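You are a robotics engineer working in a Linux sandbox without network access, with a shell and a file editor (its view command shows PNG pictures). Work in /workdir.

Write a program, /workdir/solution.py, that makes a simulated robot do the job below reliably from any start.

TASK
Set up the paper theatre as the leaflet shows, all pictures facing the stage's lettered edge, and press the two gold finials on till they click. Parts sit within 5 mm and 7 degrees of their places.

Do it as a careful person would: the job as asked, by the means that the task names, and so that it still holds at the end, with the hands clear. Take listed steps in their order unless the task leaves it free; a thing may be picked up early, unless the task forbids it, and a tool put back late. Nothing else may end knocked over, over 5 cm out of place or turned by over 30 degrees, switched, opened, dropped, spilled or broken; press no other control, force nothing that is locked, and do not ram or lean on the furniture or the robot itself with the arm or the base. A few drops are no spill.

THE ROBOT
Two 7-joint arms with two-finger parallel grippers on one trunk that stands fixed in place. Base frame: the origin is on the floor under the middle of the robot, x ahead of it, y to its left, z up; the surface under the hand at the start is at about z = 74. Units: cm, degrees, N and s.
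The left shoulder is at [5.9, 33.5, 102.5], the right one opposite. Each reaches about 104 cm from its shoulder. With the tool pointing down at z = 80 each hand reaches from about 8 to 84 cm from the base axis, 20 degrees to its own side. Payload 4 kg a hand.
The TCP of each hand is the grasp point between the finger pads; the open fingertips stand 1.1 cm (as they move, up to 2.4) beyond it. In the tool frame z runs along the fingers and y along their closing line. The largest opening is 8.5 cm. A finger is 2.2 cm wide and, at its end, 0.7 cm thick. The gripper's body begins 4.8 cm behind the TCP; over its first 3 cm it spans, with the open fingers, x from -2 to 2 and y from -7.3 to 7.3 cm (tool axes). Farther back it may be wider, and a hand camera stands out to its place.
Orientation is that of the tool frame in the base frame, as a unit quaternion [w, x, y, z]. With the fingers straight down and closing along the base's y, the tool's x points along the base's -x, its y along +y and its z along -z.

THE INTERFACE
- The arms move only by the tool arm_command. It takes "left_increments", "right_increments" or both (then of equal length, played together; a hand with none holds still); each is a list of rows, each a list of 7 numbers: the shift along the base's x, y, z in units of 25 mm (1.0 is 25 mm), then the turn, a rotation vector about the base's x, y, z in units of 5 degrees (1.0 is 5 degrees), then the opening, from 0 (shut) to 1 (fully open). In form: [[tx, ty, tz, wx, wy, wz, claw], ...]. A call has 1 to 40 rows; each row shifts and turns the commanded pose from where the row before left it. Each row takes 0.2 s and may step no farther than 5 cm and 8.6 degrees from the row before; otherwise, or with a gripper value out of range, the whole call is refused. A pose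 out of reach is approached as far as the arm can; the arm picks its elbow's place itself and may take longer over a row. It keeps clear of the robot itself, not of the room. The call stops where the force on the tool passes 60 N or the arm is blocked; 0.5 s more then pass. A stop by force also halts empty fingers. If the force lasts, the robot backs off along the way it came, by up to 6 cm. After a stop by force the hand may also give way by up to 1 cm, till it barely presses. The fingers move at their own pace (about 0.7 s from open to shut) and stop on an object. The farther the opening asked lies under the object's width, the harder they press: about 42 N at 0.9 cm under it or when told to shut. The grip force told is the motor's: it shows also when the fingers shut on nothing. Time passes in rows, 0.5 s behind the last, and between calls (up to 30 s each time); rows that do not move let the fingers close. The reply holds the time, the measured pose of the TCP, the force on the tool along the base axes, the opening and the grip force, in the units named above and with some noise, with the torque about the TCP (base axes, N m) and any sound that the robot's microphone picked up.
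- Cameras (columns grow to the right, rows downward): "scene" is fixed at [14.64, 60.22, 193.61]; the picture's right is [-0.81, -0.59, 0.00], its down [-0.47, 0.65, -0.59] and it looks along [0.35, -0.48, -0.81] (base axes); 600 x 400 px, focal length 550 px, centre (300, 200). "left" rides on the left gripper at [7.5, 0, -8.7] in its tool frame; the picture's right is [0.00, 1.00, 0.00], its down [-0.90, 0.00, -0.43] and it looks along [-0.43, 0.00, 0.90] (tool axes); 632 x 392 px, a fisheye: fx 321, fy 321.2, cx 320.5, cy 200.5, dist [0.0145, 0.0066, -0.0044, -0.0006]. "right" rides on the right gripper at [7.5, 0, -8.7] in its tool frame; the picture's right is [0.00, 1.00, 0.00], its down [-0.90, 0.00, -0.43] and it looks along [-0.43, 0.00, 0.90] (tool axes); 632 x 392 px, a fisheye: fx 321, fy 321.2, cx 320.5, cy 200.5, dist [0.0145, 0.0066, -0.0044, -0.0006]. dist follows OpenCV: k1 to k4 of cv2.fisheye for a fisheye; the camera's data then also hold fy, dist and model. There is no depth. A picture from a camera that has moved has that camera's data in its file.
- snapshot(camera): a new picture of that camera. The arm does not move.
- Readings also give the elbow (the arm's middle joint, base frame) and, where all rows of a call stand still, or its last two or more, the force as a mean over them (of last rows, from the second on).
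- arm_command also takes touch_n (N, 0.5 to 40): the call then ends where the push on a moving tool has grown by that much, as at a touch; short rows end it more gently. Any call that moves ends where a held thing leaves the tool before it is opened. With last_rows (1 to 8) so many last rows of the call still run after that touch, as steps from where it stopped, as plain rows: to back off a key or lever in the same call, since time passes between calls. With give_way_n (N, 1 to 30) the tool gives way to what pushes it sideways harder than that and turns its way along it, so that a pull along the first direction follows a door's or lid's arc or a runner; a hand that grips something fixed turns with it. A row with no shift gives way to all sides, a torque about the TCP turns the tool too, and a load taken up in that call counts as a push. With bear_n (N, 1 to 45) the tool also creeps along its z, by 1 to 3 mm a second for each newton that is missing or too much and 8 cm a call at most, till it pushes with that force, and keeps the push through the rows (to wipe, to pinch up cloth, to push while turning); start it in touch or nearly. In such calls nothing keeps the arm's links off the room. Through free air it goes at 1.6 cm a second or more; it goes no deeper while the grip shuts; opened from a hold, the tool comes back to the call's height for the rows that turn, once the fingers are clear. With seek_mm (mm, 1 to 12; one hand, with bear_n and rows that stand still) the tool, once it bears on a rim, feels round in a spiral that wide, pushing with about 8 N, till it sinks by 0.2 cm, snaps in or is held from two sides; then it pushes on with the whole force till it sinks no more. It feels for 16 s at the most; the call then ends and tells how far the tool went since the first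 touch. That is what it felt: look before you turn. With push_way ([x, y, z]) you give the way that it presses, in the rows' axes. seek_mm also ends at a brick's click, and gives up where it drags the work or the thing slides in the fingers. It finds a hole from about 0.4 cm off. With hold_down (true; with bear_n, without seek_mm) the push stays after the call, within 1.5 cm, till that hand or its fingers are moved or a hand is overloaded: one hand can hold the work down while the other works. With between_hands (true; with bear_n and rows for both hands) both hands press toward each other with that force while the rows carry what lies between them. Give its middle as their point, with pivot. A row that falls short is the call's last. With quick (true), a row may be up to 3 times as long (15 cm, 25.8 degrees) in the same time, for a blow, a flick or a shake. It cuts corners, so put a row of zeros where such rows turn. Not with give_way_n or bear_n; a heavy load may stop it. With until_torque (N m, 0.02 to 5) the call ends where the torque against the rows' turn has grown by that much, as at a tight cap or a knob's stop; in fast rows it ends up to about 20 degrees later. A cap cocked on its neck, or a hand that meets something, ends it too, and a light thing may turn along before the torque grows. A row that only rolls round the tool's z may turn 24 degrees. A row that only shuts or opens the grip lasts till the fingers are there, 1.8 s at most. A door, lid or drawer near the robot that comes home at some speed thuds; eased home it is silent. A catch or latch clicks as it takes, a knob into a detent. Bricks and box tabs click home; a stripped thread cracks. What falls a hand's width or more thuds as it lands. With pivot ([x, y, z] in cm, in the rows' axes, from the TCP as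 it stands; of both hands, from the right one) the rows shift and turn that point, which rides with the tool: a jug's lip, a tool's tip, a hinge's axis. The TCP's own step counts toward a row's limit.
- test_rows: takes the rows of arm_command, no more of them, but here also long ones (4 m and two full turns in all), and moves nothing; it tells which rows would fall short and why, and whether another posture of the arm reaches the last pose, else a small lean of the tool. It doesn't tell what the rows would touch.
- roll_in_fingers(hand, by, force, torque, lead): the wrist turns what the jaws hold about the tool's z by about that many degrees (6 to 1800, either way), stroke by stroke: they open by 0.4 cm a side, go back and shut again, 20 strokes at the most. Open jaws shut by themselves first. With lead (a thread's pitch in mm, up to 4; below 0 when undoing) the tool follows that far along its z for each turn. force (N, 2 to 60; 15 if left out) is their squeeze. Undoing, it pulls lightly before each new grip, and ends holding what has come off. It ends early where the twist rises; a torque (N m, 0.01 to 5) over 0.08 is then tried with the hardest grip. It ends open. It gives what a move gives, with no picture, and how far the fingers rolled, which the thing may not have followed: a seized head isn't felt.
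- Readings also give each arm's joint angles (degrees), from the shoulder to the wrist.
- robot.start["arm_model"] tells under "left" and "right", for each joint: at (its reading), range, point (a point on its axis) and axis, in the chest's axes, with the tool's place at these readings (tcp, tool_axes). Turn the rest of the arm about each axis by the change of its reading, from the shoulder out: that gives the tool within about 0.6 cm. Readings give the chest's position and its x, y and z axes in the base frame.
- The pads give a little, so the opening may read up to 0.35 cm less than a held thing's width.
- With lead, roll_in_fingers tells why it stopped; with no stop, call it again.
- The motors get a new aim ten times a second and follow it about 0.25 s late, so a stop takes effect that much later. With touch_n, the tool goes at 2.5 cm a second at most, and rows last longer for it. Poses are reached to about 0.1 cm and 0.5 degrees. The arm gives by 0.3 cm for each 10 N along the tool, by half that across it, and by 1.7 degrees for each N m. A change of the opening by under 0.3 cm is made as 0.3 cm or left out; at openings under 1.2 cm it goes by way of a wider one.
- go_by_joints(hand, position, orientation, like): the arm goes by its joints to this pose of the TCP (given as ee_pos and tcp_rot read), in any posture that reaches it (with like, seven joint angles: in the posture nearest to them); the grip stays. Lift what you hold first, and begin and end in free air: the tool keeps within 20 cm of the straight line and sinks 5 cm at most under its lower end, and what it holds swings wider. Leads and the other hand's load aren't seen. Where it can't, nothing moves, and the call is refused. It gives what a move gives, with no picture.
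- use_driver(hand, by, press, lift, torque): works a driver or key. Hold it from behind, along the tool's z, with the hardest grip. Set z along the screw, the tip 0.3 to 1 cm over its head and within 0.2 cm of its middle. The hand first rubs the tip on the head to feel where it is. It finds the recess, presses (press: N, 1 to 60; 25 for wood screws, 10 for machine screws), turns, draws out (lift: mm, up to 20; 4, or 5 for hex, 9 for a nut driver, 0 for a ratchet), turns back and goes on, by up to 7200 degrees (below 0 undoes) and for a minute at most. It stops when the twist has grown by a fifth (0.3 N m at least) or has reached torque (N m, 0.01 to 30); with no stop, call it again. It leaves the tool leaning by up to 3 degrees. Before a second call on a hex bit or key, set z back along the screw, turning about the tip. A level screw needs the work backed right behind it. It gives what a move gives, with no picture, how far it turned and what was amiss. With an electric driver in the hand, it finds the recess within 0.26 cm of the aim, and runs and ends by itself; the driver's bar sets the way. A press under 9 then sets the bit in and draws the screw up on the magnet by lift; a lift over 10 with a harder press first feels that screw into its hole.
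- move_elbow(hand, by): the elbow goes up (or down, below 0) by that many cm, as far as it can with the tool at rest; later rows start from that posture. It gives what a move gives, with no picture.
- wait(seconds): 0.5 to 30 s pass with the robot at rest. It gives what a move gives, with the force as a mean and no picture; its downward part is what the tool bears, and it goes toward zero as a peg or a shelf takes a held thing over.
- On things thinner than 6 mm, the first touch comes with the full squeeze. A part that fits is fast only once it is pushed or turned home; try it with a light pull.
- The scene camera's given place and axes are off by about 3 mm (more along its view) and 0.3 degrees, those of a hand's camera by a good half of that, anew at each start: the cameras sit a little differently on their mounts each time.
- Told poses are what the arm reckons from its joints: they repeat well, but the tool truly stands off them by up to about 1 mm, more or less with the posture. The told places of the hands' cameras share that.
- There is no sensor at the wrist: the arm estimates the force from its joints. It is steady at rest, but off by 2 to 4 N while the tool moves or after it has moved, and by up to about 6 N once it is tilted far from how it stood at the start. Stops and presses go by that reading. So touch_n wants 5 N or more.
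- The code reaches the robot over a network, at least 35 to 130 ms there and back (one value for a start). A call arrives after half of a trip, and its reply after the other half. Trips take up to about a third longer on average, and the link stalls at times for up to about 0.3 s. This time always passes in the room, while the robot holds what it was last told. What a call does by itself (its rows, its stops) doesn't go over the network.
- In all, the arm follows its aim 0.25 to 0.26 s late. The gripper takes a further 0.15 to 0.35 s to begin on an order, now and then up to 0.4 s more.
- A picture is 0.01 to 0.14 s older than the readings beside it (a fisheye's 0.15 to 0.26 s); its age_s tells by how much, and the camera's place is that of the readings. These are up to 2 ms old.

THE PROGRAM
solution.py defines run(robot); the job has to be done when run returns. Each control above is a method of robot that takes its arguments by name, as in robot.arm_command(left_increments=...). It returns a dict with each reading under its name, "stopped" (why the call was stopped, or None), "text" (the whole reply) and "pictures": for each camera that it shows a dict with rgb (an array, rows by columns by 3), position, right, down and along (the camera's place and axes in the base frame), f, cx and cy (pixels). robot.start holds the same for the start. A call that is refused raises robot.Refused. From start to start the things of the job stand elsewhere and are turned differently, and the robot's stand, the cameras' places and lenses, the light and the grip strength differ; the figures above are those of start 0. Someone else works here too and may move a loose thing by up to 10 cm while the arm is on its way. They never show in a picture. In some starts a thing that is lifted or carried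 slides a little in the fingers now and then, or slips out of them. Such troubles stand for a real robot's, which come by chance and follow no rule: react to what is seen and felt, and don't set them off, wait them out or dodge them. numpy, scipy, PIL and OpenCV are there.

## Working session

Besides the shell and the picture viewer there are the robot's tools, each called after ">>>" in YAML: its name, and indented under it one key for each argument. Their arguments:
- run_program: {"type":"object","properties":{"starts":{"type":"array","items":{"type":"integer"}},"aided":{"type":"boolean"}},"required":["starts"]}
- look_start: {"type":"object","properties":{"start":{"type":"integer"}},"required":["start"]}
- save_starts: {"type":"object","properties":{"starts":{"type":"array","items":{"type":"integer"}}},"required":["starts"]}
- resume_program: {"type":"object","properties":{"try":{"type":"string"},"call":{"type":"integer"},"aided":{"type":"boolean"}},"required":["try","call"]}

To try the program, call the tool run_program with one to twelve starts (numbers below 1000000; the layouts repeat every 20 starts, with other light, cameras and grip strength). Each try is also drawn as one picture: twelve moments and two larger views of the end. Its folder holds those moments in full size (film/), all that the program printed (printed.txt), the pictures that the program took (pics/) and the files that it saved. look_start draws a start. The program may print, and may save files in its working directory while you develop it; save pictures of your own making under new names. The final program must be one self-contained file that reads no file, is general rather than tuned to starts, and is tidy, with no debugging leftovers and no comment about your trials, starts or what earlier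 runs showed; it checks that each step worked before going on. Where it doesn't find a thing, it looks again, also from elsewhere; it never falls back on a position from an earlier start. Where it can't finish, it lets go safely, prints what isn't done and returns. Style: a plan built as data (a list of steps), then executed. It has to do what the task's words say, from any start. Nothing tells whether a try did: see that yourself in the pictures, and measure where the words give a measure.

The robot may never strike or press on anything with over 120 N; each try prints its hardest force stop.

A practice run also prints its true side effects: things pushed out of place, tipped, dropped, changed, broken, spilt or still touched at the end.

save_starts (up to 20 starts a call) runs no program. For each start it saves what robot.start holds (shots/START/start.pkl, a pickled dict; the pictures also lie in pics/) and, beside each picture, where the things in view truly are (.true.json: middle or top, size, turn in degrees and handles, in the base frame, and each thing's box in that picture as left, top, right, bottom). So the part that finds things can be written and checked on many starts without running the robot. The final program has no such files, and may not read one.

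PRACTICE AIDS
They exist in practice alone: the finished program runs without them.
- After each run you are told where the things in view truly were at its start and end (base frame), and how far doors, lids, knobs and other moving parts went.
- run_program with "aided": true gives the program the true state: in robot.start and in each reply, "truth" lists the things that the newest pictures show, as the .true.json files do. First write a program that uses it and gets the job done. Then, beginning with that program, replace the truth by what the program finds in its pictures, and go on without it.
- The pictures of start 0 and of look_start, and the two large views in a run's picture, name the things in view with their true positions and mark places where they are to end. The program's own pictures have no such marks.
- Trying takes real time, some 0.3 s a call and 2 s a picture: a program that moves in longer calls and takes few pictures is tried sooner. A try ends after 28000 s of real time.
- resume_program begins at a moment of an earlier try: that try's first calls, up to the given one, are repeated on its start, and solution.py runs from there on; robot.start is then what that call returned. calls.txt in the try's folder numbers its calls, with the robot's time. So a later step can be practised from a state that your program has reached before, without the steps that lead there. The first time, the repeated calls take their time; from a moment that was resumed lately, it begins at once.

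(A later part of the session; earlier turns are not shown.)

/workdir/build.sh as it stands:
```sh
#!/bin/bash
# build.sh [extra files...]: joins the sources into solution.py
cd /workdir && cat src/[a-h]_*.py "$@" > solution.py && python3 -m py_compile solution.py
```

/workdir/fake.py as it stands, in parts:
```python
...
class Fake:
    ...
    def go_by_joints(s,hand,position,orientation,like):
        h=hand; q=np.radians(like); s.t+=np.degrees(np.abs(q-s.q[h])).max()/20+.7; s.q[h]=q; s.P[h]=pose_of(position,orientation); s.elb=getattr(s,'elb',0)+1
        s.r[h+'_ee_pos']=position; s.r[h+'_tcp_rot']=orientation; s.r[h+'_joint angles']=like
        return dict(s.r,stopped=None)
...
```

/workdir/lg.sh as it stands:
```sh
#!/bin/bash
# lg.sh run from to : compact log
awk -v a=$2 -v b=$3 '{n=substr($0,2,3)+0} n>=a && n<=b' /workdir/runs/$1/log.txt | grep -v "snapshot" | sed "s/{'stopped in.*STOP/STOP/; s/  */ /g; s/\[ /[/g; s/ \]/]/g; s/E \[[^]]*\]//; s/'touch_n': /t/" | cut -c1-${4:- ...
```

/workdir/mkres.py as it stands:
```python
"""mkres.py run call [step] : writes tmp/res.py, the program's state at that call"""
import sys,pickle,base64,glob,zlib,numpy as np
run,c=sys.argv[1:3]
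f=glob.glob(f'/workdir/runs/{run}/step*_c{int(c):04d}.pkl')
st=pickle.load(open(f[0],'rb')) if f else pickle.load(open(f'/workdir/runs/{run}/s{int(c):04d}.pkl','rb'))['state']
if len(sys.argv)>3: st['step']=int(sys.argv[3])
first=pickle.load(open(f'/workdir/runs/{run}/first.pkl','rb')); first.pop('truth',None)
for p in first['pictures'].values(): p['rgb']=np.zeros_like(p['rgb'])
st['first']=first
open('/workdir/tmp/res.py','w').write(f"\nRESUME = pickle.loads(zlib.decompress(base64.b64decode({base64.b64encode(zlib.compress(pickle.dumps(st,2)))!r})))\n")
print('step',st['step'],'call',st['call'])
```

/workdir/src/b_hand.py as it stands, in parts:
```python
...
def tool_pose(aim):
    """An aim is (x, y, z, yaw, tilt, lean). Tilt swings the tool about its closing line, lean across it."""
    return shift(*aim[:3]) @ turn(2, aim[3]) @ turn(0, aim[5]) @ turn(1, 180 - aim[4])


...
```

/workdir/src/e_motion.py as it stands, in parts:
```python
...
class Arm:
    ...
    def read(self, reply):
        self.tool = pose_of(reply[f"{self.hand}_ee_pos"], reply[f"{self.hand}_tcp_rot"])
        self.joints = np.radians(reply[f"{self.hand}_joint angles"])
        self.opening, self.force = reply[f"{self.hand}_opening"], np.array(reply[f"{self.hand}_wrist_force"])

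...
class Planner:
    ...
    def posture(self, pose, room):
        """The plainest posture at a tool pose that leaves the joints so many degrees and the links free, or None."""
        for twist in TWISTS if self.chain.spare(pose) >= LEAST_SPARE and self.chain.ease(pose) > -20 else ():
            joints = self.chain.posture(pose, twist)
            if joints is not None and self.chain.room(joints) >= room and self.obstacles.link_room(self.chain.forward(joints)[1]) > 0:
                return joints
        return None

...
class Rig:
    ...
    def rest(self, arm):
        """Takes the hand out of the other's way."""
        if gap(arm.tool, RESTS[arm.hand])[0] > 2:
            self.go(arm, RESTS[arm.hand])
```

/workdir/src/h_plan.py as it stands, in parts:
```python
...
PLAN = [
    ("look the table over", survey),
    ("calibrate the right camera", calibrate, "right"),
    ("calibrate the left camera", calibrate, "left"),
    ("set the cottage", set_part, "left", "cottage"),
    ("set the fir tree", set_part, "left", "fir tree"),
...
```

>>> run_program:
  starts: [120,121,122,123,124,125,126,129]
  aided: true

```text
start 120: the program ran to its end; ended at 869 s after 395 calls; force stops 0; side effects: none; picture: runs/024_start120/film.png
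truly, at the start (base frame, cm): theatre stage middle [62.5, -2.2, 75.5], turned 176.0 degrees; sky backdrop cut-out middle [72.8, 27.1, 82.6], turned -86.0 degrees; apple tree cut-out middle [73.7, -29.7, 80.7], turned -109.0 degrees; cottage cut-out middle [65.3, 20.0, 79.5], turned -86.0 degrees; fir tree cut-out middle [64.5, 31.0, 80.8], turned -86.0 degrees; pink flower cut-out middle [65.8, -27.0, 78.9], turned -109.0 degrees; sunflower cut-out middle [57.6, 28.9, 78.9], turned -86.0 degrees; tulip cut-out middle [58.4, 18.5, 78.8], turned -86.0 degrees; toadstool cut-out middle [51.2, 21.4, 77.2], turned -86.0 degrees; snail cut-out middle [57.8, -24.2, 77.1], turned -109.0 degrees; theatre post middle [72.2, -38.8, 83.9], turned -109.0 degrees; theatre post middle [65.6, -36.5, 83.9], turned -109.0 degrees; theatre arch middle [59.8, -42.7, 79.1], turned 161.0 degrees; gold finial middle [78.1, -31.6, 76.6], turned -38.0 degrees; gold finial middle [66.3, -52.6, 75.2], turned -74.0 degrees; arch parts board middle [62.5, -34.8, 75.4], turned -109.0 degrees
truly, at the end (base frame, cm): theatre stage middle [62.5, -2.2, 75.5], turned 176.0 degrees; sky backdrop cut-out middle [61.9, -10.3, 84.0], turned 176.0 degrees; apple tree cut-out middle [69.4, -7.0, 82.1], turned 176.0 degrees; cottage cut-out middle [62.2, -6.6, 80.9], turned 176.0 degrees; fir tree cut-out middle [55.0, -6.1, 82.2], turned 176.0 degrees; pink flower cut-out middle [69.3, -2.6, 80.3], turned 176.0 degrees; sunflower cut-out middle [55.7, -1.7, 80.3], turned 176.0 degrees; tulip cut-out middle [62.4, -2.3, 80.2], turned 176.0 degrees; toadstool cut-out middle [58.5, 2.7, 78.6], turned 176.0 degrees; snail cut-out middle [67.0, 2.1, 78.5], turned 177.0 degrees; theatre post middle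 [75.5, 4.8, 84.3], turned -43.0 degrees; theatre post middle [50.5, 6.4, 84.3], turned -23.0 degrees; theatre arch middle [63.0, 5.6, 93.9], turned 176.0 degrees; gold finial middle [78.1, -31.7, 76.6], turned -38.0 degrees; gold finial middle [66.3, -52.6, 75.2], turned -74.0 degrees; arch parts board middle [62.5, -34.9, 75.4], turned -109.0 degrees
Trouble: the right hand finds no grip for the first finial.
Trouble: the right hand has no free way.
Trouble: the right hand has no free way.
Trouble: the right hand has no free way.
Trouble: the right hand has no free way.
Trouble: the right hand has no free way.
Not done: press the first finial on; press the second finial on; check the theatre.
[390   869] END cpu 129

start 121: the program ran to its end; ended at 340 s after 162 calls; force stops 0; side effects: none; picture: runs/024_start121/film.png
truly, at the start (base frame, cm): theatre stage middle [61.8, 0.5, 75.5], turned 12.0 degrees; sky backdrop cut-out middle [73.6, 32.2, 82.6], turned -97.0 degrees; apple tree cut-out middle [70.7, -27.5, 80.7], turned -87.0 degrees; cottage cut-out middle [64.9, 26.7, 79.5], turned -97.0 degrees; fir tree cut-out middle [66.2, 37.7, 80.8], turned -97.0 degrees; pink flower cut-out middle [62.4, -28.0, 78.9], turned -87.0 degrees; sunflower cut-out middle [59.1, 37.0, 78.9], turned -97.0 degrees; tulip cut-out middle [57.8, 26.6, 78.8], turned -97.0 degrees; toadstool cut-out middle [51.3, 30.9, 77.2], turned -97.0 degrees; snail cut-out middle [53.9, -28.5, 77.1], turned -87.0 degrees; theatre post middle [72.9, -36.4, 83.9], turned -87.0 degrees; theatre post middle [65.9, -36.8, 83.9], turned -87.0 degrees; theatre arch middle [62.8, -44.8, 79.1], turned -177.0 degrees; gold finial middle [50.8, -26.4, 76.6],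 turned -16.0 degrees; gold finial middle [71.8, -18.7, 75.0], turned 7.0 degrees; slotted scenery board middle [62.7, 33.6, 74.8], turned -97.0 degrees
truly, at the end (base frame, cm): theatre stage middle [61.8, 0.5, 75.5], turned 12.0 degrees; sky backdrop cut-out middle [60.7, 9.0, 84.6], turned 12.0 degrees; apple tree cut-out middle [53.9, 3.0, 82.1], turned 12.0 degrees; cottage cut-out middle [61.0, 4.7, 80.9], turned 12.0 degrees; fir tree cut-out middle [68.1, 6.2, 82.2], turned 12.0 degrees; pink flower cut-out middle [62.4, -28.0, 78.9], turned -87.0 degrees; sunflower cut-out middle [59.1, 37.0, 78.9], turned -97.0 degrees; tulip cut-out middle [57.8, 26.6, 78.8], turned -97.0 degrees; toadstool cut-out middle [51.3, 30.9, 77.2], turned -97.0 degrees; snail cut-out middle [53.9, -28.5, 77.1], turned -87.0 degrees; theatre post middle [72.9, -36.4, 83.9], turned -87.0 degrees; theatre post middle [65.9, -36.8, 83.9], turned -87.0 degrees; theatre arch middle [62.8, -44.8, 79.1], turned -177.0 degrees; gold finial middle [50.8, -26.4, 76.6], turned -16.0 degrees; gold finial middle [71.8, -18.7, 75.0], turned 7.0 degrees; arch parts board middle [62.4, -36.5, 75.4], turned -87.0 degrees
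Trouble: the backdrop isn't seen in its place.
Trouble: the right hand has no free way.
Trouble: the right hand has no free way.
Trouble: the right hand has no free way.
Trouble: the right hand has no free way.
Trouble: the right hand has no free way.
Not done: set the backdrop; set the tulip; set the sunflower; set the pink flower; set the toadstool; set the snail; set the first post; set the second post; see how the posts lean; set the arch; press the first finial on; press the second finial on; check the theatre.
[162   340] END cpu 19

start 122: the program ran to its end; ended at 1131 s after 530 calls; force stops 0; side effects: none; picture: runs/024_start122/film.png
truly, at the start (base frame, cm): theatre stage middle [62.3, -3.3, 75.5], turned 13.0 degrees; sky backdrop cut-out middle [74.0, 28.2, 82.6], turned -83.0 degrees; apple tree cut-out middle [70.1, -27.0, 80.7], turned -91.0 degrees; cottage cut-out middle [66.8, 20.8, 79.5], turned -83.0 degrees; fir tree cut-out middle [65.5, 31.7, 80.8], turned -83.0 degrees; pink flower cut-out middle [61.8, -26.9, 78.9], turned -91.0 degrees; sunflower cut-out middle [58.7, 29.4, 78.9], turned -83.0 degrees; tulip cut-out middle [60.0, 19.0, 78.8], turned -83.0 degrees; toadstool cut-out middle [52.6, 21.6, 77.2], turned -83.0 degrees; snail cut-out middle [53.3, -26.8, 77.1], turned -91.0 degrees; theatre post middle [71.6, -36.1, 83.9], turned -91.0 degrees; theatre post middle [64.6, -36.0, 83.9], turned -91.0 degrees; theatre arch middle [61.0, -43.7, 79.1], turned 179.0 degrees; gold finial middle [49.8, -37.2, 76.6], turned 46.0 degrees; gold finial middle [65.1, -24.6, 76.6], turned -16.0 degrees; arch parts board middle [61.1, -35.4, 75.4], turned -91.0 degrees
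truly, at the end (base frame, cm): theatre stage middle [62.3, -3.3, 75.5], turned 13.0 degrees; sky backdrop cut-out middle [60.5, 4.6, 84.0], turned 13.0 degrees; apple tree cut-out middle [54.4, -0.7, 82.1], turned 14.0 degrees; cottage cut-out middle [61.4, 0.9, 80.9], turned 13.0 degrees; fir tree cut-out middle [68.3, 2.6, 82.2], turned 13.0 degrees; pink flower cut-out middle [55.7, -4.9, 80.3], turned 13.0 degrees; sunflower cut-out middle [69.0, -1.8, 80.3], turned 13.0 degrees; tulip cut-out middle [62.4, -3.4, 80.2], turned 14.0 degrees; toadstool cut-out middle [67.6, -6.9, 78.6], turned 14.0 degrees; snail cut-out middle [59.4, -8.8, 78.5], turned 13.0 degrees; theatre post middle [52.0, -13.9, 84.3], turned -25.0 degrees; theatre post middle [76.3, -8.0, 84.3], turned 49.0 degrees; theatre arch middle [64.2, -10.9, 93.9], turned 13.0 degrees; gold finial middle [52.0, -13.9, 93.9], turned -160.0 degrees; gold finial middle [76.3, -8.0, 93.9], turned -103.0 degrees; arch parts board middle [61.2, -35.4, 75.4], turned -91.0 degrees
Trouble: the snail slipped out of the fingers.
The theatre is set up.
[530  1131] END cpu 91

start 123: the program ran to its end; ended at 868 s after 463 calls; force stops 0; side effects: none; picture: runs/024_start123/film.png
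truly, at the start (base frame, cm): theatre stage middle [56.0, -0.8, 75.5], turned -153.0 degrees; sky backdrop cut-out middle [75.1, 31.9, 82.6], turned -88.0 degrees; apple tree cut-out middle [74.1, -24.0, 80.7], turned -90.0 degrees; cottage cut-out middle [67.4, 25.1, 79.5], turned -88.0 degrees; fir tree cut-out middle [67.0, 36.1, 80.8], turned -88.0 degrees; pink flower cut-out middle [65.8, -24.0, 78.9], turned -90.0 degrees; sunflower cut-out middle [60.0, 34.4, 78.9], turned -88.0 degrees; tulip cut-out middle [60.4, 23.9, 78.8], turned -88.0 degrees; toadstool cut-out middle [53.3, 27.2, 77.2], turned -88.0 degrees; snail cut-out middle [57.3, -24.0, 77.1], turned -90.0 degrees; theatre post middle [75.8, -33.0, 83.9], turned -90.0 degrees; theatre post middle [68.8, -33.0, 83.9], turned -90.0 degrees; theatre arch middle [65.3, -40.8, 79.1], turned -180.0 degrees; gold finial middle [50.9, -22.1, 76.6], turned 152.0 degrees; gold finial middle [57.0, -34.9, 76.6], turned 64.0 degrees; slotted scenery board middle [64.1, 31.6, 74.8], turned -88.0 degrees
truly, at the end (base frame, cm): theatre stage middle [56.0, -0.8, 75.5], turned -153.0 degrees; sky backdrop cut-out middle [59.7, -8.1, 84.0], turned -153.0 degrees; apple tree cut-out middle [64.4, -1.4, 82.1], turned -153.0 degrees; cottage cut-out middle [58.0, -4.7, 80.9], turned -153.0 degrees; fir tree cut-out middle [51.6, -7.9, 82.2], turned -153.0 degrees; pink flower cut-out middle [62.0, 2.3, 80.3], turned -153.0 degrees; sunflower cut-out middle [50.0, -4.0, 80.3], turned -153.0 degrees; tulip cut-out middle [56.1, -0.9, 80.2], turned -153.0 degrees; toadstool cut-out middle [50.1, 1.4, 78.6], turned -153.0 degrees; snail cut-out middle [57.6, 5.3, 78.5], turned -153.0 degrees; theatre post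 middle [63.5, 11.9, 84.3], turned -74.0 degrees; theatre post middle [41.3, 0.5, 84.3], turned -73.0 degrees; theatre arch middle [52.4, 6.1, 93.9], turned -153.0 degrees; gold finial middle [63.6, 11.9, 93.9], turned 122.0 degrees; gold finial middle [41.2, 0.4, 93.9], turned -140.0 degrees; slotted scenery board middle [64.1, 31.6, 74.8], turned -88.0 degrees
The theatre is set up.
[463   868] END cpu 64

start 124: the program ran to its end; ended at 949 s after 460 calls; force stops 0; side effects: none; picture: runs/024_start124/film.png
truly, at the start (base frame, cm): theatre stage middle [62.8, 3.2, 75.5], turned 162.0 degrees; sky backdrop cut-out middle [75.4, 35.9, 82.6], turned -90.0 degrees; apple tree cut-out middle [66.4, -21.6, 80.7], turned -100.0 degrees; cottage cut-out middle [67.4, 29.4, 79.5], turned -90.0 degrees; fir tree cut-out middle [67.4, 40.4, 80.8], turned -90.0 degrees; pink flower cut-out middle [58.2, -20.2, 78.9], turned -100.0 degrees; sunflower cut-out middle [60.4, 39.0, 78.9], turned -90.0 degrees; tulip cut-out middle [60.4, 28.5, 78.8], turned -90.0 degrees; toadstool cut-out middle [53.4, 32.0, 77.2], turned -90.0 degrees; snail cut-out middle [49.8, -18.7, 77.1], turned -100.0 degrees; theatre post middle [66.5, -30.8, 83.9], turned -100.0 degrees; theatre post middle [59.6, -29.6, 83.9], turned -100.0 degrees; theatre arch middle [54.7, -36.6, 79.1], turned 170.0 degrees; gold finial middle [52.2, -39.6, 76.6], turned 147.0 degrees; gold finial middle [62.0, -22.2, 76.6], turned 7.0 degrees; arch parts board middle [56.2, -28.4, 75.4], turned -100.0 degrees
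truly, at the end (base frame, cm): theatre stage middle [62.8, 3.2, 75.5], turned 162.0 degrees; sky backdrop cut-out middle [60.3, -4.6, 84.0], turned 162.0 degrees; apple tree cut-out middle [68.2, -3.5, 82.1], turned 162.0 degrees; cottage cut-out middle [61.4, -0.9, 80.9], turned 162.0 degrees; fir tree cut-out middle [54.5, 1.3, 82.2], turned 162.0 degrees; pink flower cut-out middle [69.3, 1.1, 80.3], turned 162.0 degrees; sunflower cut-out middle [56.3, 5.4, 80.3], turned 162.0 degrees; tulip cut-out middle [62.8, 3.3, 80.2], turned 162.0 degrees; toadstool cut-out middle [60.2, 9.0, 78.6], turned 162.0 degrees; snail cut-out middle [68.2, 6.3, 78.5], turned 162.0 degrees; theatre post middle [77.1, 6.7, 84.3], turned -14.0 degrees; theatre post middle [53.4, 14.6, 84.3], turned -39.0 degrees; theatre arch middle [65.3, 10.7, 93.9], turned 162.0 degrees; gold finial middle [77.1, 6.7, 93.9], turned -126.0 degrees; gold finial middle [53.4, 14.6, 93.9], turned -41.0 degrees; arch parts board middle [56.3, -28.5, 75.4], turned -100.0 degrees
The theatre is set up.
[460   949] END cpu 63

start 125: the program ran to its end; ended at 869 s after 436 calls; force stops 0; side effects: none; picture: runs/024_start125/film.png
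truly, at the start (base frame, cm): theatre stage middle [55.3, -0.9, 75.5], turned 18.0 degrees; sky backdrop cut-out middle [74.5, 30.8, 82.6], turned -90.0 degrees; apple tree cut-out middle [74.6, -25.8, 80.7], turned -93.0 degrees; cottage cut-out middle [66.5, 24.2, 79.5], turned -90.0 degrees; fir tree cut-out middle [66.4, 35.2, 80.8], turned -90.0 degrees; pink flower cut-out middle [66.3, -25.3, 78.9], turned -93.0 degrees; sunflower cut-out middle [59.5, 33.6, 78.9], turned -90.0 degrees; tulip cut-out middle [59.5, 23.1, 78.8], turned -90.0 degrees; toadstool cut-out middle [52.5, 26.6, 77.2], turned -90.0 degrees; snail cut-out middle [57.8, -24.9, 77.1], turned -93.0 degrees; theatre post middle [75.8, -34.9, 83.9], turned -93.0 degrees; theatre post middle [68.8, -34.5, 83.9], turned -93.0 degrees; theatre arch middle [64.9, -42.1, 79.1], turned 177.0 degrees; gold finial middle [71.5, -28.1, 76.6], turned -44.0 degrees; gold finial middle [61.4, -34.9, 76.6], turned -135.0 degrees; slotted scenery board middle [63.5, 30.7, 74.8], turned -90.0 degrees
truly, at the end (base frame, cm): theatre stage middle [55.3, -0.9, 75.5], turned 18.0 degrees; sky backdrop cut-out middle [52.8, 6.9, 84.0], turned 18.0 degrees; apple tree cut-out middle [47.1, 1.1, 82.1], turned 18.0 degrees; cottage cut-out middle [53.9, 3.2, 80.9], turned 17.0 degrees; fir tree cut-out middle [60.8, 5.4, 82.2], turned 18.0 degrees; pink flower cut-out middle [48.8, -3.0, 80.3], turned 18.0 degrees; sunflower cut-out middle [61.7, 1.3, 80.3], turned 18.0 degrees; tulip cut-out middle [55.3, -1.0, 80.2], turned 18.0 degrees; toadstool cut-out middle [60.7, -4.1, 78.6], turned 18.0 degrees; snail cut-out middle [52.7, -6.6, 78.5], turned 18.0 degrees; theatre post middle [45.8, -12.2,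 84.3], turned -42.0 degrees; theatre post middle [69.6, -4.6, 84.3], turned -61.0 degrees; theatre arch middle [57.6, -8.3, 93.9], turned 18.0 degrees; gold finial middle [45.8, -12.1, 93.9], turned -21.0 degrees; gold finial middle [69.6, -4.6, 93.9], turned -152.0 degrees; slotted scenery board middle [63.5, 30.7, 74.8], turned -90.0 degrees
The theatre is set up.
[436   869] END cpu 66

start 126: the program ran to its end; ended at 863 s after 427 calls; force stops 0; side effects: none; picture: runs/024_start126/film.png
truly, at the start (base frame, cm): theatre stage middle [59.3, -0.3, 75.5], turned 95.0 degrees; sky backdrop cut-out middle [78.9, 34.3, 82.6], turned -91.0 degrees; apple tree cut-out middle [72.7, -25.3, 80.7], turned -91.0 degrees; cottage cut-out middle [70.8, 27.9, 79.5], turned -91.0 degrees; fir tree cut-out middle [71.0, 38.9, 80.8], turned -91.0 degrees; pink flower cut-out middle [64.3, -25.2, 78.9], turned -91.0 degrees; sunflower cut-out middle [64.0, 37.5, 78.9], turned -91.0 degrees; tulip cut-out middle [63.8, 27.0, 78.8], turned -91.0 degrees; toadstool cut-out middle [56.9, 30.6, 77.2], turned -91.0 degrees; snail cut-out middle [55.8, -25.2, 77.1], turned -91.0 degrees; theatre post middle [74.3, -34.3, 83.9], turned -91.0 degrees; theatre post middle [67.3, -34.3, 83.9], turned -91.0 degrees; theatre arch middle [63.7, -42.1, 79.1], turned 179.0 degrees; gold finial middle [59.2, -21.1, 76.6], turned -159.0 degrees; gold finial middle [66.1, -46.4, 76.6], turned -143.0 degrees; slotted scenery board middle [67.9, 34.4, 74.8], turned -91.0 degrees
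truly, at the end (base frame, cm): theatre stage middle [59.3, -0.3, 75.5], turned 95.0 degrees; sky backdrop cut-out middle [51.1, -1.1, 84.0], turned 95.0 degrees; apple tree cut-out middle [55.5, -7.8, 82.1], turned 95.0 degrees; cottage cut-out middle [54.9, -0.7, 80.9], turned 95.0 degrees; fir tree cut-out middle [54.3, 6.5, 82.2], turned 95.0 degrees; pink flower cut-out middle [59.9, -7.1, 80.3], turned 95.0 degrees; sunflower cut-out middle [58.7, 6.4, 80.3], turned 95.0 degrees; tulip cut-out middle [59.3, -0.3, 80.2], turned 95.0 degrees; toadstool cut-out middle [63.5, 4.3, 78.6], turned 95.0 degrees; snail cut-out middle [64.3, -4.1, 78.5], turned 95.0 degrees; theatre post middle [68.2, -12.0, 84.3], turned -64.0 degrees; theatre post middle [66.0, 12.8, 84.3], turned -125.0 degrees; theatre arch middle [67.1, 0.4, 93.9], turned 95.0 degrees; gold finial middle [39.0, -36.2, 75.0], turned -120.0 degrees; gold finial middle [66.1, -46.4, 76.6], turned -143.0 degrees; arch parts board middle [63.8, -33.8, 75.4], turned -91.0 degrees
Trouble: a move was refused: it found no way there; nothing moved.
Trouble: a move was refused: it found no way there; nothing moved.
Trouble: a move was refused: it found no way there; nothing moved.
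Trouble: a move was refused: it found no way there; nothing moved.
Trouble: a move was refused: it found no way there; nothing moved.
Trouble: a move was refused: it found no way there; nothing moved.
Not done: press the first finial on; press the second finial on; check the theatre.
[401   863] END cpu 74

start 129: the program ran to its end; ended at 1071 s after 486 calls; force stops 0; side effects: none; picture: runs/024_start129/film.png
truly, at the start (base frame, cm): theatre stage middle [59.5, -2.1, 75.5], turned 28.0 degrees; sky backdrop cut-out middle [72.4, 33.5, 82.6], turned -84.0 degrees; apple tree cut-out middle [73.0, -26.4, 80.7], turned -88.0 degrees; cottage cut-out middle [65.1, 26.1, 79.5], turned -84.0 degrees; fir tree cut-out middle [63.9, 37.1, 80.8], turned -84.0 degrees; pink flower cut-out middle [64.6, -26.7, 78.9], turned -88.0 degrees; sunflower cut-out middle [57.1, 34.8, 78.9], turned -84.0 degrees; tulip cut-out middle [58.3, 24.4, 78.8], turned -84.0 degrees; toadstool cut-out middle [50.9, 27.1, 77.2], turned -84.0 degrees; snail cut-out middle [56.1, -26.9, 77.1], turned -88.0 degrees; theatre post middle [74.9, -35.4, 83.9], turned -88.0 degrees; theatre post middle [67.9, -35.6, 83.9], turned -88.0 degrees; theatre arch middle [64.6, -43.5, 79.1], turned -178.0 degrees; gold finial middle [70.5, -24.0, 76.6], turned -18.0 degrees; gold finial middle [49.6, -27.5, 76.6], turned -108.0 degrees; arch parts board middle [64.4, -35.2, 75.4], turned -88.0 degrees
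truly, at the end (base frame, cm): theatre stage middle [59.5, -2.1, 75.5], turned 28.0 degrees; sky backdrop cut-out middle [55.8, 5.1, 84.0], turned 28.0 degrees; apple tree cut-out middle [51.2, -1.6, 82.1], turned 28.0 degrees; cottage cut-out middle [57.5, 1.7, 80.9], turned 28.0 degrees; fir tree cut-out middle [64.0, 4.9, 82.2], turned 28.0 degrees; pink flower cut-out middle [53.5, -5.4, 80.3], turned 28.0 degrees; sunflower cut-out middle [65.5, 1.0, 80.3], turned 28.0 degrees; tulip cut-out middle [59.6, -2.2, 80.2], turned 28.0 degrees; toadstool cut-out middle [65.4, -4.3, 78.6], turned 28.0 degrees; snail cut-out middle [58.0, -8.2, 78.5], turned 28.0 degrees; theatre post middle [52.1, -14.9, 84.3], turned -94.0 degrees; theatre post middle [74.2, -3.3, 84.3], turned -94.0 degrees; theatre arch middle [63.2, -9.1, 93.9], turned 28.0 degrees; gold finial middle [52.1, -14.9, 93.9], turned -155.0 degrees; gold finial middle [74.2, -3.2, 93.9], turned -172.0 degrees; slotted scenery board middle [61.4, 32.3, 74.8], turned -84.0 degrees
The theatre is set up.
[486  1071] END cpu 72
```

```bash
cd /workdir; ./lg.sh 024_start121 136 165 200 | cut -c1-180; echo; grep -h "REFUSED" runs/024_*/log.txt | sed 's/\(\.[0-9][0-9]\)[0-9]*/\1/g' | cut -c1-250 | head -20
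```

```text
[136 270] arm_ l 1 [60.33 8.43 91.66 -168.41 0.08 -0.35] F [-1.6 1.3 -0.1] op 0.27 18.9  
[137 272] arm_ l 7 {t8} [60.31 8.33 91.04 -168.41 -0.03 -0.34] F [-3.7 0.8 2.1] op 0.27 19.1  STOP stopped in row 6 (left hand): the force on the tool changed by as much as was ask
[138 274] arm_ l 18 {t12} [60.23 8.36 90.93 -168.29 0.44 -0.16] F [-3.6 -0.3 1.2] op 0.27 19.8  STOP stopped in row 7 (left hand): the force on the tool changed by as much as was a
[139 274] arm_ l 2 [60.4 8.43 92.44 -168.41 0.09 -0.24] F [-0.9 1. -0.9] op 0.27 18.6  
[140 277] arm_ l 8 [36.05 10.06 100.97 -179.89 -0.34 0.] F [-1. 1.3 -0.1] op 0.27 19.4  
[141 278] arm_ r 1 [38.98 -35.96 105.02 -60. 0.14 0.21] F [0.3 1.8 1.8] op 8.52 0.1  
[142 291] go_b r 0 J [21. 6. -6. 115. -47. 40. -99.] [39.04 0.19 104.38 75.19 40.06 -0.31] F [2.2 -0.3 1.9] op 8.52 0.2  
[144 292] fit measure backdrop share 0.84 n 217 moved [0.21 -0. 0.11] [0. -0.94 -0.] at [36.05 10.05 86.8] 0.1 [(144, [36.2, 10.1, 94.9], 0.0, 1)]
[145 304] go_b r 0 J [-8. 4. -2. 102. -0. 74. 125.] [38.96 -35.99 104.99 -60.26 -0.12 0.2] F [0.4 2. 1.1] op 8.52 0.0  
[146 307] arm_ l 9 [60.61 8.57 92.13 -168.64 0.67 -0.18] F [-2. 1.3 0.3] op 0.27 19.0  
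[148 308] fit track slab share 0.96 n 199 moved [-0.04 -0.02 0.] [0. 0. 0.02] at [61.92 0.5 77.] 11.5 
[149 309] arm_ l 4 [60.63 8.54 91.55 -168.75 1.05 0.13] F [-1. 1.2 0.7] op 0.27 19.1  
[150 311] arm_ l 7 {t8} [60.57 8.49 91.11 -168.64 0.57 -0.06] F [-1.2 2. 0.3] op 0.27 18.8  STOP stopped in row 6 (left hand): the force on the tool changed by as much as was asked
[151 313] arm_ l 18 {t12} [60.63 8.51 90.73 -168.64 0.46 -0.05] F [-2.4 1.7 0.1] op 0.27 19.3  STOP stopped in row 8 (left hand): the force on the tool changed by as much as was as
[152 314] arm_ l 1 [60.59 8.57 90.71 -168.75 0.93 0.14] F [-2.1 1.1 -0.2] op 1.47 0.0  
[153 317] arm_ l 11 [58.64 -3.03 98.05 -168.52 -19.65 0.36] F [-1.3 1.8 2.] op 1.47 0.1  
[155 318] fit track slab share 0.59 n 442 moved [0.04 -0.01 0.] [0. 0. 0.04] at [61.96 0.5 77.] 11.6 
[155 318] fit measure backdrop share 0.71 n 184 moved [1.03 0.09 0.48] [-0.21 -3.63 0.21] at [61.31 8.78 76.28] 11.8 [(155, [60.8, 8.6, 84.7], 11.0, 4)]
[156 320] arm_ l 6 [63.75 -0.23 93.44 -138.59 -19.98 -0.08] F [-0.2 1.7 1.2] op 1.47 0.0  
[158 321] fit track slab share 0.44 n 191 moved [-0.01 0.05 0.] [0. 0. -0.05] at [61.94 0.54 77.] 11.5 
[158 321] fit measure backdrop share 0.68 n 199 moved [0.99 0.02 0.51] [-0.16 -3.86 0.12] at [61.28 8.75 76.31] 11.7 [(158, [60.8, 8.6, 84.7], 11.0, 4)]
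[159 325] go_b l 0 J [49. 62. 2. 38. 33. 100. -120.] [56.9 0.34 92.84 -108.67 -39.79 -0.09] F [1.8 1.3 1.6] op 1.47 0.0  
[161 326] fit track slab share 0.43 n 176 moved [-0.02 -0.04 0.] [0. 0. 0.16] at [61.93 0.5 77.] 11.7 
[161 326] fit measure backdrop share 0.61 n 182 moved [1.07 0.02 0.56] [-0.09 -3.36 0.16] at [61.32 8.72 76.36] 11.9 [(161, [60.8, 8.6, 84.7], 11.0, 4)]
[161 326] TROUBLE the backdrop isn't seen in its place
[161 326] TROUBLE the right hand has no free way
[161 326] TROUBLE the right hand has no free way
[161 326] TROUBLE the right hand has no free way
[161 326] TROUBLE the right hand has no free way
[161 326] TROUBLE the right hand has no free way
[162 340] go_b l 0 J [-12. 6. -1. 100. 0. 74. 131.] [39.97 39.99 105. 60.26 0.26 -0.02] F [-1.7 0.4 1.7] op 1.47 0.0  
[162 340] END cpu 19

[173   370] REFUSED go_by_joints {'hand': 'left', 'position': [36.0, 10.0, 101.0], 'orientation': [-0.34, -4.10e-19, 0.93, 1.12e-18], 'like': [24.62, 37.45, 0.0, 73.42, -16.16, 105.88, 156.14]}
[174   372] REFUSED go_by_joints {'hand': 'left', 'position': [36.0, 10.0, 101.0], 'orientation': [-0.34, -4.10e-19, 0.93, 1.12e-18], 'like': [24.62, 37.45, 0.0, 73.42, -16.16, 105.88, 156.14]}
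[175   374] REFUSED go_by_joints {'hand': 'left', 'position': [36.0, 10.0, 101.0], 'orientation': [-0.34, -4.10e-19, 0.93, 1.12e-18], 'like': [24.62, 37.45, 0.0, 73.42, -16.16, 105.88, 156.14]}
[182   396] REFUSED go_by_joints {'hand': 'left', 'position': [54.77, -1.65, 87.92], 'orientation': [0.01, 0.93, -0.02, 0.36], 'like': [49.57, 36.71, -0.68, 107.60, 84.48, 29.99, -121.21]}
[182   396] REFUSED go_by_joints {'hand': 'left', 'position': [54.77, -1.65, 93.42], 'orientation': [0.01, 0.93, -0.02, 0.36], 'like': [46.99, 30.89, -4.35, 104.78, 71.98, 33.55, -105.72]}
[368   778] REFUSED go_by_joints {'hand': 'right', 'position': [33.54, -33.31, 85.45], 'orientation': [-0.53, -0.17, 0.82, -0.11], 'like': [20.78, 60.31, 15.86, 85.52, 4.38, 99.09, -162.16]}
[369   780] REFUSED go_by_joints {'hand': 'right', 'position': [33.54, -33.31, 91.45], 'orientation': [-0.53, -0.17, 0.82, -0.11], 'like': [21.19, 53.91, 16.57, 85.74, 6.07, 105.02, -160.98]}
[376   794] REFUSED go_by_joints {'hand': 'right', 'position': [33.54, -33.31, 78.45], 'orientation': [-0.53, -0.17, 0.82, -0.11], 'like': [20.27, 68.40, 14.99, 82.95, 2.65, 93.79, -163.29]}
[376   794] REFUSED go_by_joints {'hand': 'right', 'position': [33.54, -33.31, 82.45], 'orientation': [-0.53, -0.17, 0.82, -0.11], 'like': [20.56, 63.74, 15.50, 84.57, 3.62, 96.71, -162.65]}
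[376   794] REFUSED go_by_joints {'hand': 'right', 'position': [33.54, -33.31, 88.45], 'orientation': [-0.53, -0.17, 0.82, -0.11], 'like': [20.99, 57.05, 16.23, 85.79, 5.21, 101.96, -161.60]}
[376   794] REFUSED go_by_joints {'hand': 'right', 'position': [33.54, -33.31, 94.45], 'orientation': [-0.53, -0.17, 0.82, -0.11], 'like': [21.37, 50.84, 16.90, 85.53, 6.96, 108.17, -160.35]}
[381   804] REFUSED go_by_joints {'hand': 'right', 'position': [33.54, -33.31, 78.45], 'orientation': [-0.53, -0.17, 0.82, -0.11], 'like': [20.27, 68.40, 14.99, 82.95, 2.65, 93.79, -163.29]}
[381   804] REFUSED go_by_joints {'hand': 'right', 'position': [33.54, -33.31, 82.45], 'orientation': [-0.53, -0.17, 0.82, -0.11], 'like': [20.56, 63.74, 15.50, 84.57, 3.62, 96.71, -162.65]}
[381   804] REFUSED go_by_joints {'hand': 'right', 'position': [33.54, -33.31, 88.45], 'orientation': [-0.53, -0.17, 0.82, -0.11], 'like': [20.99, 57.05, 16.23, 85.79, 5.21, 101.96, -161.60]}
[381   804] REFUSED go_by_joints {'hand': 'right', 'position': [33.54, -33.31, 94.45], 'orientation': [-0.53, -0.17, 0.82, -0.11], 'like': [21.37, 50.84, 16.90, 85.53, 6.96, 108.17, -160.35]}
[386   815] REFUSED go_by_joints {'hand': 'right', 'position': [33.54, -33.31, 78.45], 'orientation': [-0.53, -0.17, 0.82, -0.11], 'like': [20.27, 68.40, 14.99, 82.95, 2.65, 93.79, -163.29]}
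[386   815] REFUSED go_by_joints {'hand': 'right', 'position': [33.54, -33.31, 82.45], 'orientation': [-0.53, -0.17, 0.82, -0.11], 'like': [20.56, 63.74, 15.50, 84.57, 3.62, 96.71, -162.65]}
[386   815] REFUSED go_by_joints {'hand': 'right', 'position': [33.54, -33.31, 88.45], 'orientation': [-0.53, -0.17, 0.82, -0.11], 'like': [20.99, 57.05, 16.23, 85.79, 5.21, 101.96, -161.60]}
[386   815] REFUSED go_by_joints {'hand': 'right', 'position': [33.54, -33.31, 94.45], 'orientation': [-0.53, -0.17, 0.82, -0.11], 'like': [21.37, 50.84, 16.90, 85.53, 6.96, 108.17, -160.35]}
[391   826] REFUSED go_by_joints {'hand': 'right', 'position': [33.54, -33.31, 78.45], 'orientation': [-0.53, -0.17, 0.82, -0.11], 'like': [20.27, 68.40, 14.99, 82.95, 2.65, 93.79, -163.29]}
```

```bash
cd /workdir; ./lg.sh 024_start126 362 377 200 | grep -v "fit " | sed 's/REFUSED.*position.: /REF /; s/\(\.[0-9][0-9]\)[0-9]*/\1/g' | cut -c1-150; grep -l REFUSED runs/024*/log.txt; ./lg.sh 024_start122 170 186 200 | grep -v "fit " | sed 's/REFUSED.*position.: /REF /; s/\(\.[0-9][0-9]\)[0-9]*/\1/g' | cut -c1-150; ls runs/024_start126/s03[67]*
```

```text
[362 768] arm_ r 3 [58.33 -20.52 84.05 -25.4 24.14 -0.] F [1.2 0.3 0.1] op 3.82 0.1  
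[365 772] arm_ r 2 {t12} [58.33 -20.49 78.32 -25.38 24.01 0.08] F [2.4 1. 3.] op 3.82 0.1  
[366 773] arm_ r 1 [58.32 -20.48 78.34 -25.38 24.01 0.08] F [2.5 1.2 3.4] op 2.11 27.3  
[367 774] arm_ r 3 [58.25 -20.46 80.4 -25.38 24.01 0.08] F [2.8 0.4 -1.1] op 2.11 26.9  
[368 778] arm_ r 7 [50.2 -20.46 85.5 -25.38 24.01 0.08] F [4.5 -0.6 0.2] op 2.11 26.8  
[368 778] REF [33.54, -33.31, 85.45], 'orientation': [-0.53, -0.17, 0.82, -
[368 778] TROUBLE a move was refused: it found no way there; nothing moved
[369 780] arm_ r 7 [42.27 -20.44 91.44 -25.38 24.01 0.08] F [4.7 1. 2.] op 2.11 27.0  
[369 780] REF [33.54, -33.31, 91.45], 'orientation': [-0.53, -0.17, 0.82, -
[369 780] TROUBLE a move was refused: it found no way there; nothing moved
[370 783] arm_ r 10 [39.03 -36.02 104.99 -60. -0.1 -0.06] F [0.8 1.8 -0.6] op 2.11 25.9  
[371 786] arm_ l 10 [52.07 17.06 103.94 0.23 5.04 -0.01] F [-1.3 0.1 0.4] op 1.48 0.0  
[372 788] arm_ l 1 [51.99 16.98 103.98 0.23 5.04 -0.01] F [-1. 0.4 0.1] op 8.46 0.0  
[375 789] STEP 16 press_finial right first finial cpu 53
[376 794] arm_ l 10 [40.07 40. 105.02 60. 0.06 0.1] F [-0.5 0.4 -0.4] op 8.46 0.0  
[376 794] REF [33.54, -33.31, 78.45], 'orientation': [-0.53, -0.17, 0.82, 
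[376 794] TROUBLE a move was refused: it found no way there; nothing moved
[376 794] REF [33.54, -33.31, 82.45], 'orientation': [-0.53, -0.17, 0.82, 
[376 794] TROUBLE a move was refused: it found no way there; nothing moved
[376 794] REF [33.54, -33.31, 88.45], 'orientation': [-0.53, -0.17, 0.82, 
[376 794] TROUBLE a move was refused: it found no way there; nothing moved
[376 794] REF [33.54, -33.31, 94.45], 'orientation': [-0.53, -0.17, 0.82, 
[376 794] TROUBLE a move was refused: it found no way there; nothing moved
[377 799] arm_ l 10 [52.06 16.99 104.04 -0.12 5.04 -0.11] F [0.6 0.5 0.] op 8.46 0.0  
runs/024_start120/log.txt
runs/024_start126/log.txt
[170 352] arm_ l 1 [62.34 -3.35 84.22 -166.56 0.01 0.11] F [1.4 0.9 0.4] op 1.48 0.0  
[171 355] arm_ l 12 [61.18 -16.34 85.92 -166.37 -19.94 0.06] F [0.8 1.7 -0.2] op 1.48 0.0  
[173 356] STEP 8 set_part left sunflower cpu 22
[174 361] arm_ l 5 [61.25 -16.36 95.96 -166.44 -20.19 -0.15] F [0.7 1.7 -0.4] op 1.48 0.0  
[175 365] go_b l 0 J [18. 22. 2. 95. -1. 62. -113.] [48.02 20.53 95.99 -83.11 -0. 0.] F [-0.2 0.2 0.4] op 1.48 0.1  
[176 367] arm_ l 5 [48. 20.52 85.98 -82.71 -0. 0.] F [1.5 1.2 1.8] op 1.48 0.0  
[179 373] arm_ l 3 [48.01 20.53 89.3 -82.71 -0. 0.] F [0.2 1.5 -1.1] op 1.48 0.1  
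[180 377] go_b l 0 J [-18. 44. 1. 86. -43. 68. -55.] [58.62 30.61 89.26 -83.11 40. -0.52] F [0.7 1.6 -0.2] op 1.48 0.1  
[181 378] arm_ l 3 [58.59 30.6 86.43 -83.19 39.97 -0.49] F [1. 0.9 -1.3] op 1.48 0.1  
[184 381] arm_ l 3 {t12} [58.65 30.62 82.3 -83.19 39.97 -0.49] F [0.8 1. 0.3] op 1.48 0.1  
[185 382] arm_ l 1 [58.66 30.63 82.27 -83.11 40. -0.52] F [0.1 1. 0.] op 0.29 31.3  
[186 384] arm_ l 3 [58.66 30.63 84.28 -83.19 39.97 -0.49] F [-0.2 0.9 -1.3] op 0.29 31.9  
runs/024_start126/s0364.pkl
runs/024_start126/s0374.pkl
runs/024_start126/s0375.pkl
runs/024_start126/s0379.pkl
```

```bash
cd /workdir; ./lg.sh 024_start120 160 186 200 | grep -v "fit " | sed 's/REFUSED.*position.: /REF /; s/\(\.[0-9][0-9]\)[0-9]*/\1/g' | cut -c1-150; python3 mkres.py 024_start126 375; cat > tmp/x6.py <<'E'

def exp(rig):
    arm=rig.arms['right']; rig.rest(rig.arms['left'])
    R=rig.robot
    def go(tag,aim,tw=None,q=None):
        pose=tool_pose(aim); kw={}
        if tw is not None: q=arm.chain.posture(pose,tw)
        if q is not None: kw['like']=np.degrees(q).tolist()
        try:
            r=R.go_by_joints(hand='right',position=pose[:3,3].tolist(),orientation=np.roll(Rotation.from_matrix(pose[:3,:3]).as_quat(),1).tolist(),**kw)
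        except R.Refused as e:
            print(tag,aim,np.round(kw.get('like',[])),'REFUSED'); return False
        arm.read(r); print(tag,aim,np.round(kw.get('like',[])),'OK',np.degrees(arm.joints).round(),round(r['time']),r['right_opening']); return True
    hq=arm.joints.copy(); print(np.degrees(hq).round(1))
    def back(): go('back',(39,-36,105,-60,0,0),q=hq)
    G=(33.54,-33.31,88.45,24,-66,0)
    for tag,aim,tw in [('same',G,15),('tw30',G,30),('tw-30',G,-30),('nolike',G,None),('x38',(38,-33.3,88.45,24,-66,0),15),('tilt50',(33.54,-33.31,88.45,24,-50,0),15),('yaw45',(33.54,-33.31,88.45,45,-66,0),15),('tilt0',(33.54,-33.31,88.45,24,0,0),0)]:
        if go(tag,aim,tw): back()
PLAN[:]=[('x',exp)]*17
ATTEMPTS=1
E
./build.sh src/z_debug.py tmp/res.py tmp/x6.py
```

```text
[161 354] arm_ l 10 [57.71 27.6 86.44 -85.53 -40.07 -0.44] F [-1.7 -0.4 3.4] op 1.48 0.1  
[164 357] arm_ l 4 {t12} [57.72 27.73 82.3 -85.53 -40.07 -0.44] F [-2.6 0. 3.6] op 1.48 0.1  
[165 359] arm_ l 1 [57.73 27.73 82.32 -85.42 -40.17 -0.48] F [-2.5 0.1 3.7] op 0.29 22.2  
[166 360] arm_ l 3 [57.67 27.73 84.32 -85.55 -39.99 -0.37] F [-1.7 -0.7 2.] op 0.29 23.1  
[167 365] arm_ l 19 [54.43 -1.73 85.82 176.2 -40.12 -0.29] F [-1.1 -2.1 -0.8] op 0.29 22.6  
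[170 367] arm_ l 4 [54.62 -1.58 85.57 176.34 -40.28 -0.] F [-2.2 -0.6 4.1] op 0.29 23.0  
[171 368] arm_ l 1 [54.48 -1.66 85.5 176.34 -40.13 0.] F [-0.4 -1.2 2.3] op 0.29 22.5  
[172 370] arm_ l 7 {t8} [54.44 -1.7 85.48 176.23 -39.92 -0.03] F [-0.8 -0.8 -0.7] op 0.29 22.8  STOP stopped in row 4 (left hand): the force on the to
[173 370] arm_ l 2 [54.38 -1.71 86.74 176.19 -39.92 0.08] F [-1.4 0.5 -1.2] op 0.29 23.2  
[173 370] REF [36.0, 10.0, 101.0], 'orientation': [-0.34, -4.10e-19, 0.93, 1.12e-18], 'like': [24.
[173 370] TROUBLE a move was refused: it found no way there; nothing moved
[174 372] arm_ l 4 [54.31 -1.7 90.73 176.23 -39.88 -0.03] F [-1.8 -1.2 -2.2] op 0.29 22.8  
[174 372] REF [36.0, 10.0, 101.0], 'orientation': [-0.34, -4.10e-19, 0.93, 1.12e-18], 'like': [24.
[174 372] TROUBLE a move was refused: it found no way there; nothing moved
[175 374] arm_ l 3 [54.26 -1.68 94.66 176.23 -40.02 -0.03] F [0.1 -1.8 -1.] op 0.29 23.1  
[175 374] REF [36.0, 10.0, 101.0], 'orientation': [-0.34, -4.10e-19, 0.93, 1.12e-18], 'like': [24.
[175 374] TROUBLE a move was refused: it found no way there; nothing moved
[176 376] arm_ l 3 [54.2 -1.67 98.67 176.23 -39.92 -0.03] F [-2.5 -1. -1.3] op 0.29 23.3  
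[177 383] go_b l 0 J [34. 8. -4. 92. 0. 80. 32.] [35.14 10.49 107.73 110.52 -0. 0.] F [0.1 0.7 -1.8] op 0.29 23.0  
[178 390] go_b l 0 J [23. 38. -4. 73. -15. 106. 154.] [35.99 10.01 101.06 0.14 -40.13 0.29] F [2. 1.5 0.3] op 0.29 23.2  
[179 393] arm_ r 9 [34.95 -8.39 100.84 -29.72 -40.02 0.29] F [-1. 2. 0.1] op 8.48 0.0  
[182 396] arm_ r 9 [38.95 -36.01 105.06 -60.1 0.06 -0.1] F [-2.2 -1.4 1.1] op 8.48 0.0  
[182 396] REF [54.77, -1.65, 87.92], 'orientation': [0.01, 0.93, -0.02, 
[182 396] TROUBLE a move was refused: it found no way there; nothing moved
[182 396] REF [54.77, -1.65, 93.42], 'orientation': [0.01, 0.93, -0.02, 
[182 396] TROUBLE a move was refused: it found no way there; nothing moved
[183 405] go_b l 0 J [34. 8. -3. 92. 0. 80. 14.] [35.51 11.06 107.77 129.33 0.15 -0.05] F [0.5 -0.2 -0.9] op 0.29 22.7  
[184 411] go_b l 0 J [45. 26. -7. 100. 60. 39. -90.] [54.77 -1.66 99.46 176.3 -42.45 0.04] F [-1.3 -1.2 -1.6] op 0.29 23.3  
[185 413] arm_ l 7 [54.8 -1.66 86.39 176.34 -42.45 -0.07] F [-1.9 -1.1 -0.8] op 0.29 22.7  
step 16 call 375
```

>>> resume_program:
  try: "024_start126"
  call: 375
  aided: true

```text
start 126: the program ran to its end; ended at 841 s after 12 calls; force stops 0; side effects: th knob0 is still touched; picture: runs/025_start126/film.png
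truly, at the start (base frame, cm): theatre stage middle [59.3, -0.3, 75.5], turned 95.0 degrees; sky backdrop cut-out middle [78.9, 34.3, 82.6], turned -91.0 degrees; apple tree cut-out middle [72.7, -25.3, 80.7], turned -91.0 degrees; cottage cut-out middle [70.8, 27.9, 79.5], turned -91.0 degrees; fir tree cut-out middle [71.0, 38.9, 80.8], turned -91.0 degrees; pink flower cut-out middle [64.3, -25.2, 78.9], turned -91.0 degrees; sunflower cut-out middle [64.0, 37.5, 78.9], turned -91.0 degrees; tulip cut-out middle [63.8, 27.0, 78.8], turned -91.0 degrees; toadstool cut-out middle [56.9, 30.6, 77.2], turned -91.0 degrees; snail cut-out middle [55.8, -25.2, 77.1], turned -91.0 degrees; theatre post middle [74.3, -34.3, 83.9], turned -91.0 degrees; theatre post middle [67.3, -34.3, 83.9], turned -91.0 degrees; theatre arch middle [63.7, -42.1, 79.1], turned 179.0 degrees; gold finial middle [59.2, -21.1, 76.6], turned -159.0 degrees; gold finial middle [66.1, -46.4, 76.6], turned -143.0 degrees; slotted scenery board middle [67.9, 34.4, 74.8], turned -91.0 degrees
truly, at the end (base frame, cm): theatre stage middle [59.3, -0.3, 75.5], turned 95.0 degrees; sky backdrop cut-out middle [51.1, -1.1, 84.0], turned 95.0 degrees; apple tree cut-out middle [55.5, -7.8, 82.1], turned 95.0 degrees; cottage cut-out middle [54.9, -0.7, 80.9], turned 95.0 degrees; fir tree cut-out middle [54.3, 6.5, 82.2], turned 95.0 degrees; pink flower cut-out middle [59.9, -7.1, 80.3], turned 95.0 degrees; sunflower cut-out middle [58.7, 6.4, 80.3], turned 95.0 degrees; tulip cut-out middle [59.3, -0.3, 80.2], turned 95.0 degrees; toadstool cut-out middle [63.5, 4.3, 78.6], turned 95.0 degrees; snail cut-out middle [64.3, -4.1, 78.5], turned 95.0 degrees; theatre post middle [68.2, -12.0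, 84.3], turned -64.0 degrees; theatre post middle [66.0, 12.8, 84.3], turned -125.0 degrees; theatre arch middle [67.1, 0.4, 93.9], turned 95.0 degrees; gold finial middle [39.1, -36.1, 103.3], turned -79.0 degrees; gold finial middle [66.1, -46.4, 76.6], turned -143.0 degrees; arch parts board middle [63.8, -33.8, 75.4], turned -91.0 degrees
[ -7.7   4.1  -2.3 101.6   0.   74.4 125.7]
same (33.54, -33.31, 88.45, 24, -66, 0) [  20.   57.   15.   86.    6.  102. -162.] REFUSED
tw30 (33.54, -33.31, 88.45, 24, -66, 0) [  29.   59.   30.   86.   -0.  102. -152.] REFUSED
tw-30 (33.54, -33.31, 88.45, 24, -66, 0) [ -5.  61. -30.  85.  23. 109. 168.] OK [ -5.  61. -31.  84.  23. 110. 167.] 798 2.11
back (39, -36, 105, -60, 0, 0) [ -8.   4.  -2. 102.   0.  74. 126.] OK [-11.   4.  -6. 102.   0.  74. 125.] 802 2.11
nolike (33.54, -33.31, 88.45, 24, -66, 0) [] OK [-10.  65. -41.  84.  27. 112. 160.] 806 2.11
back (39, -36, 105, -60, 0, 0) [ -8.   4.  -2. 102.   0.  74. 126.] OK [-12.   4.  -7. 102.   1.  74. 125.] 811 2.11
x38 (38, -33.3, 88.45, 24, -66, 0) [  19.   61.   15.   75.    6.  109. -161.] REFUSED
tilt50 (33.54, -33.31, 88.45, 24, -50, 0) [  20.   45.   15.   95.    4.   89. -163.] REFUSED
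yaw45 (33.54, -33.31, 88.45, 45, -66, 0) [  31.   55.   15.   93.   15.   94. -158.] REFUSED
tilt0 (33.54, -33.31, 88.45, 24, 0, 0) [  -1.   11.    0.  130.    0.   39. -155.] OK [   1.   11.    2.  130.   -1.   39. -154.] 826 2.11
back (39, -36, 105, -60, 0, 0) [ -8.   4.  -2. 102.   0.  74. 126.] OK [-15.   4. -10. 101.   0.  74. 125.] 841 2.11
The theatre is set up.
[382   841] END cpu 1
```

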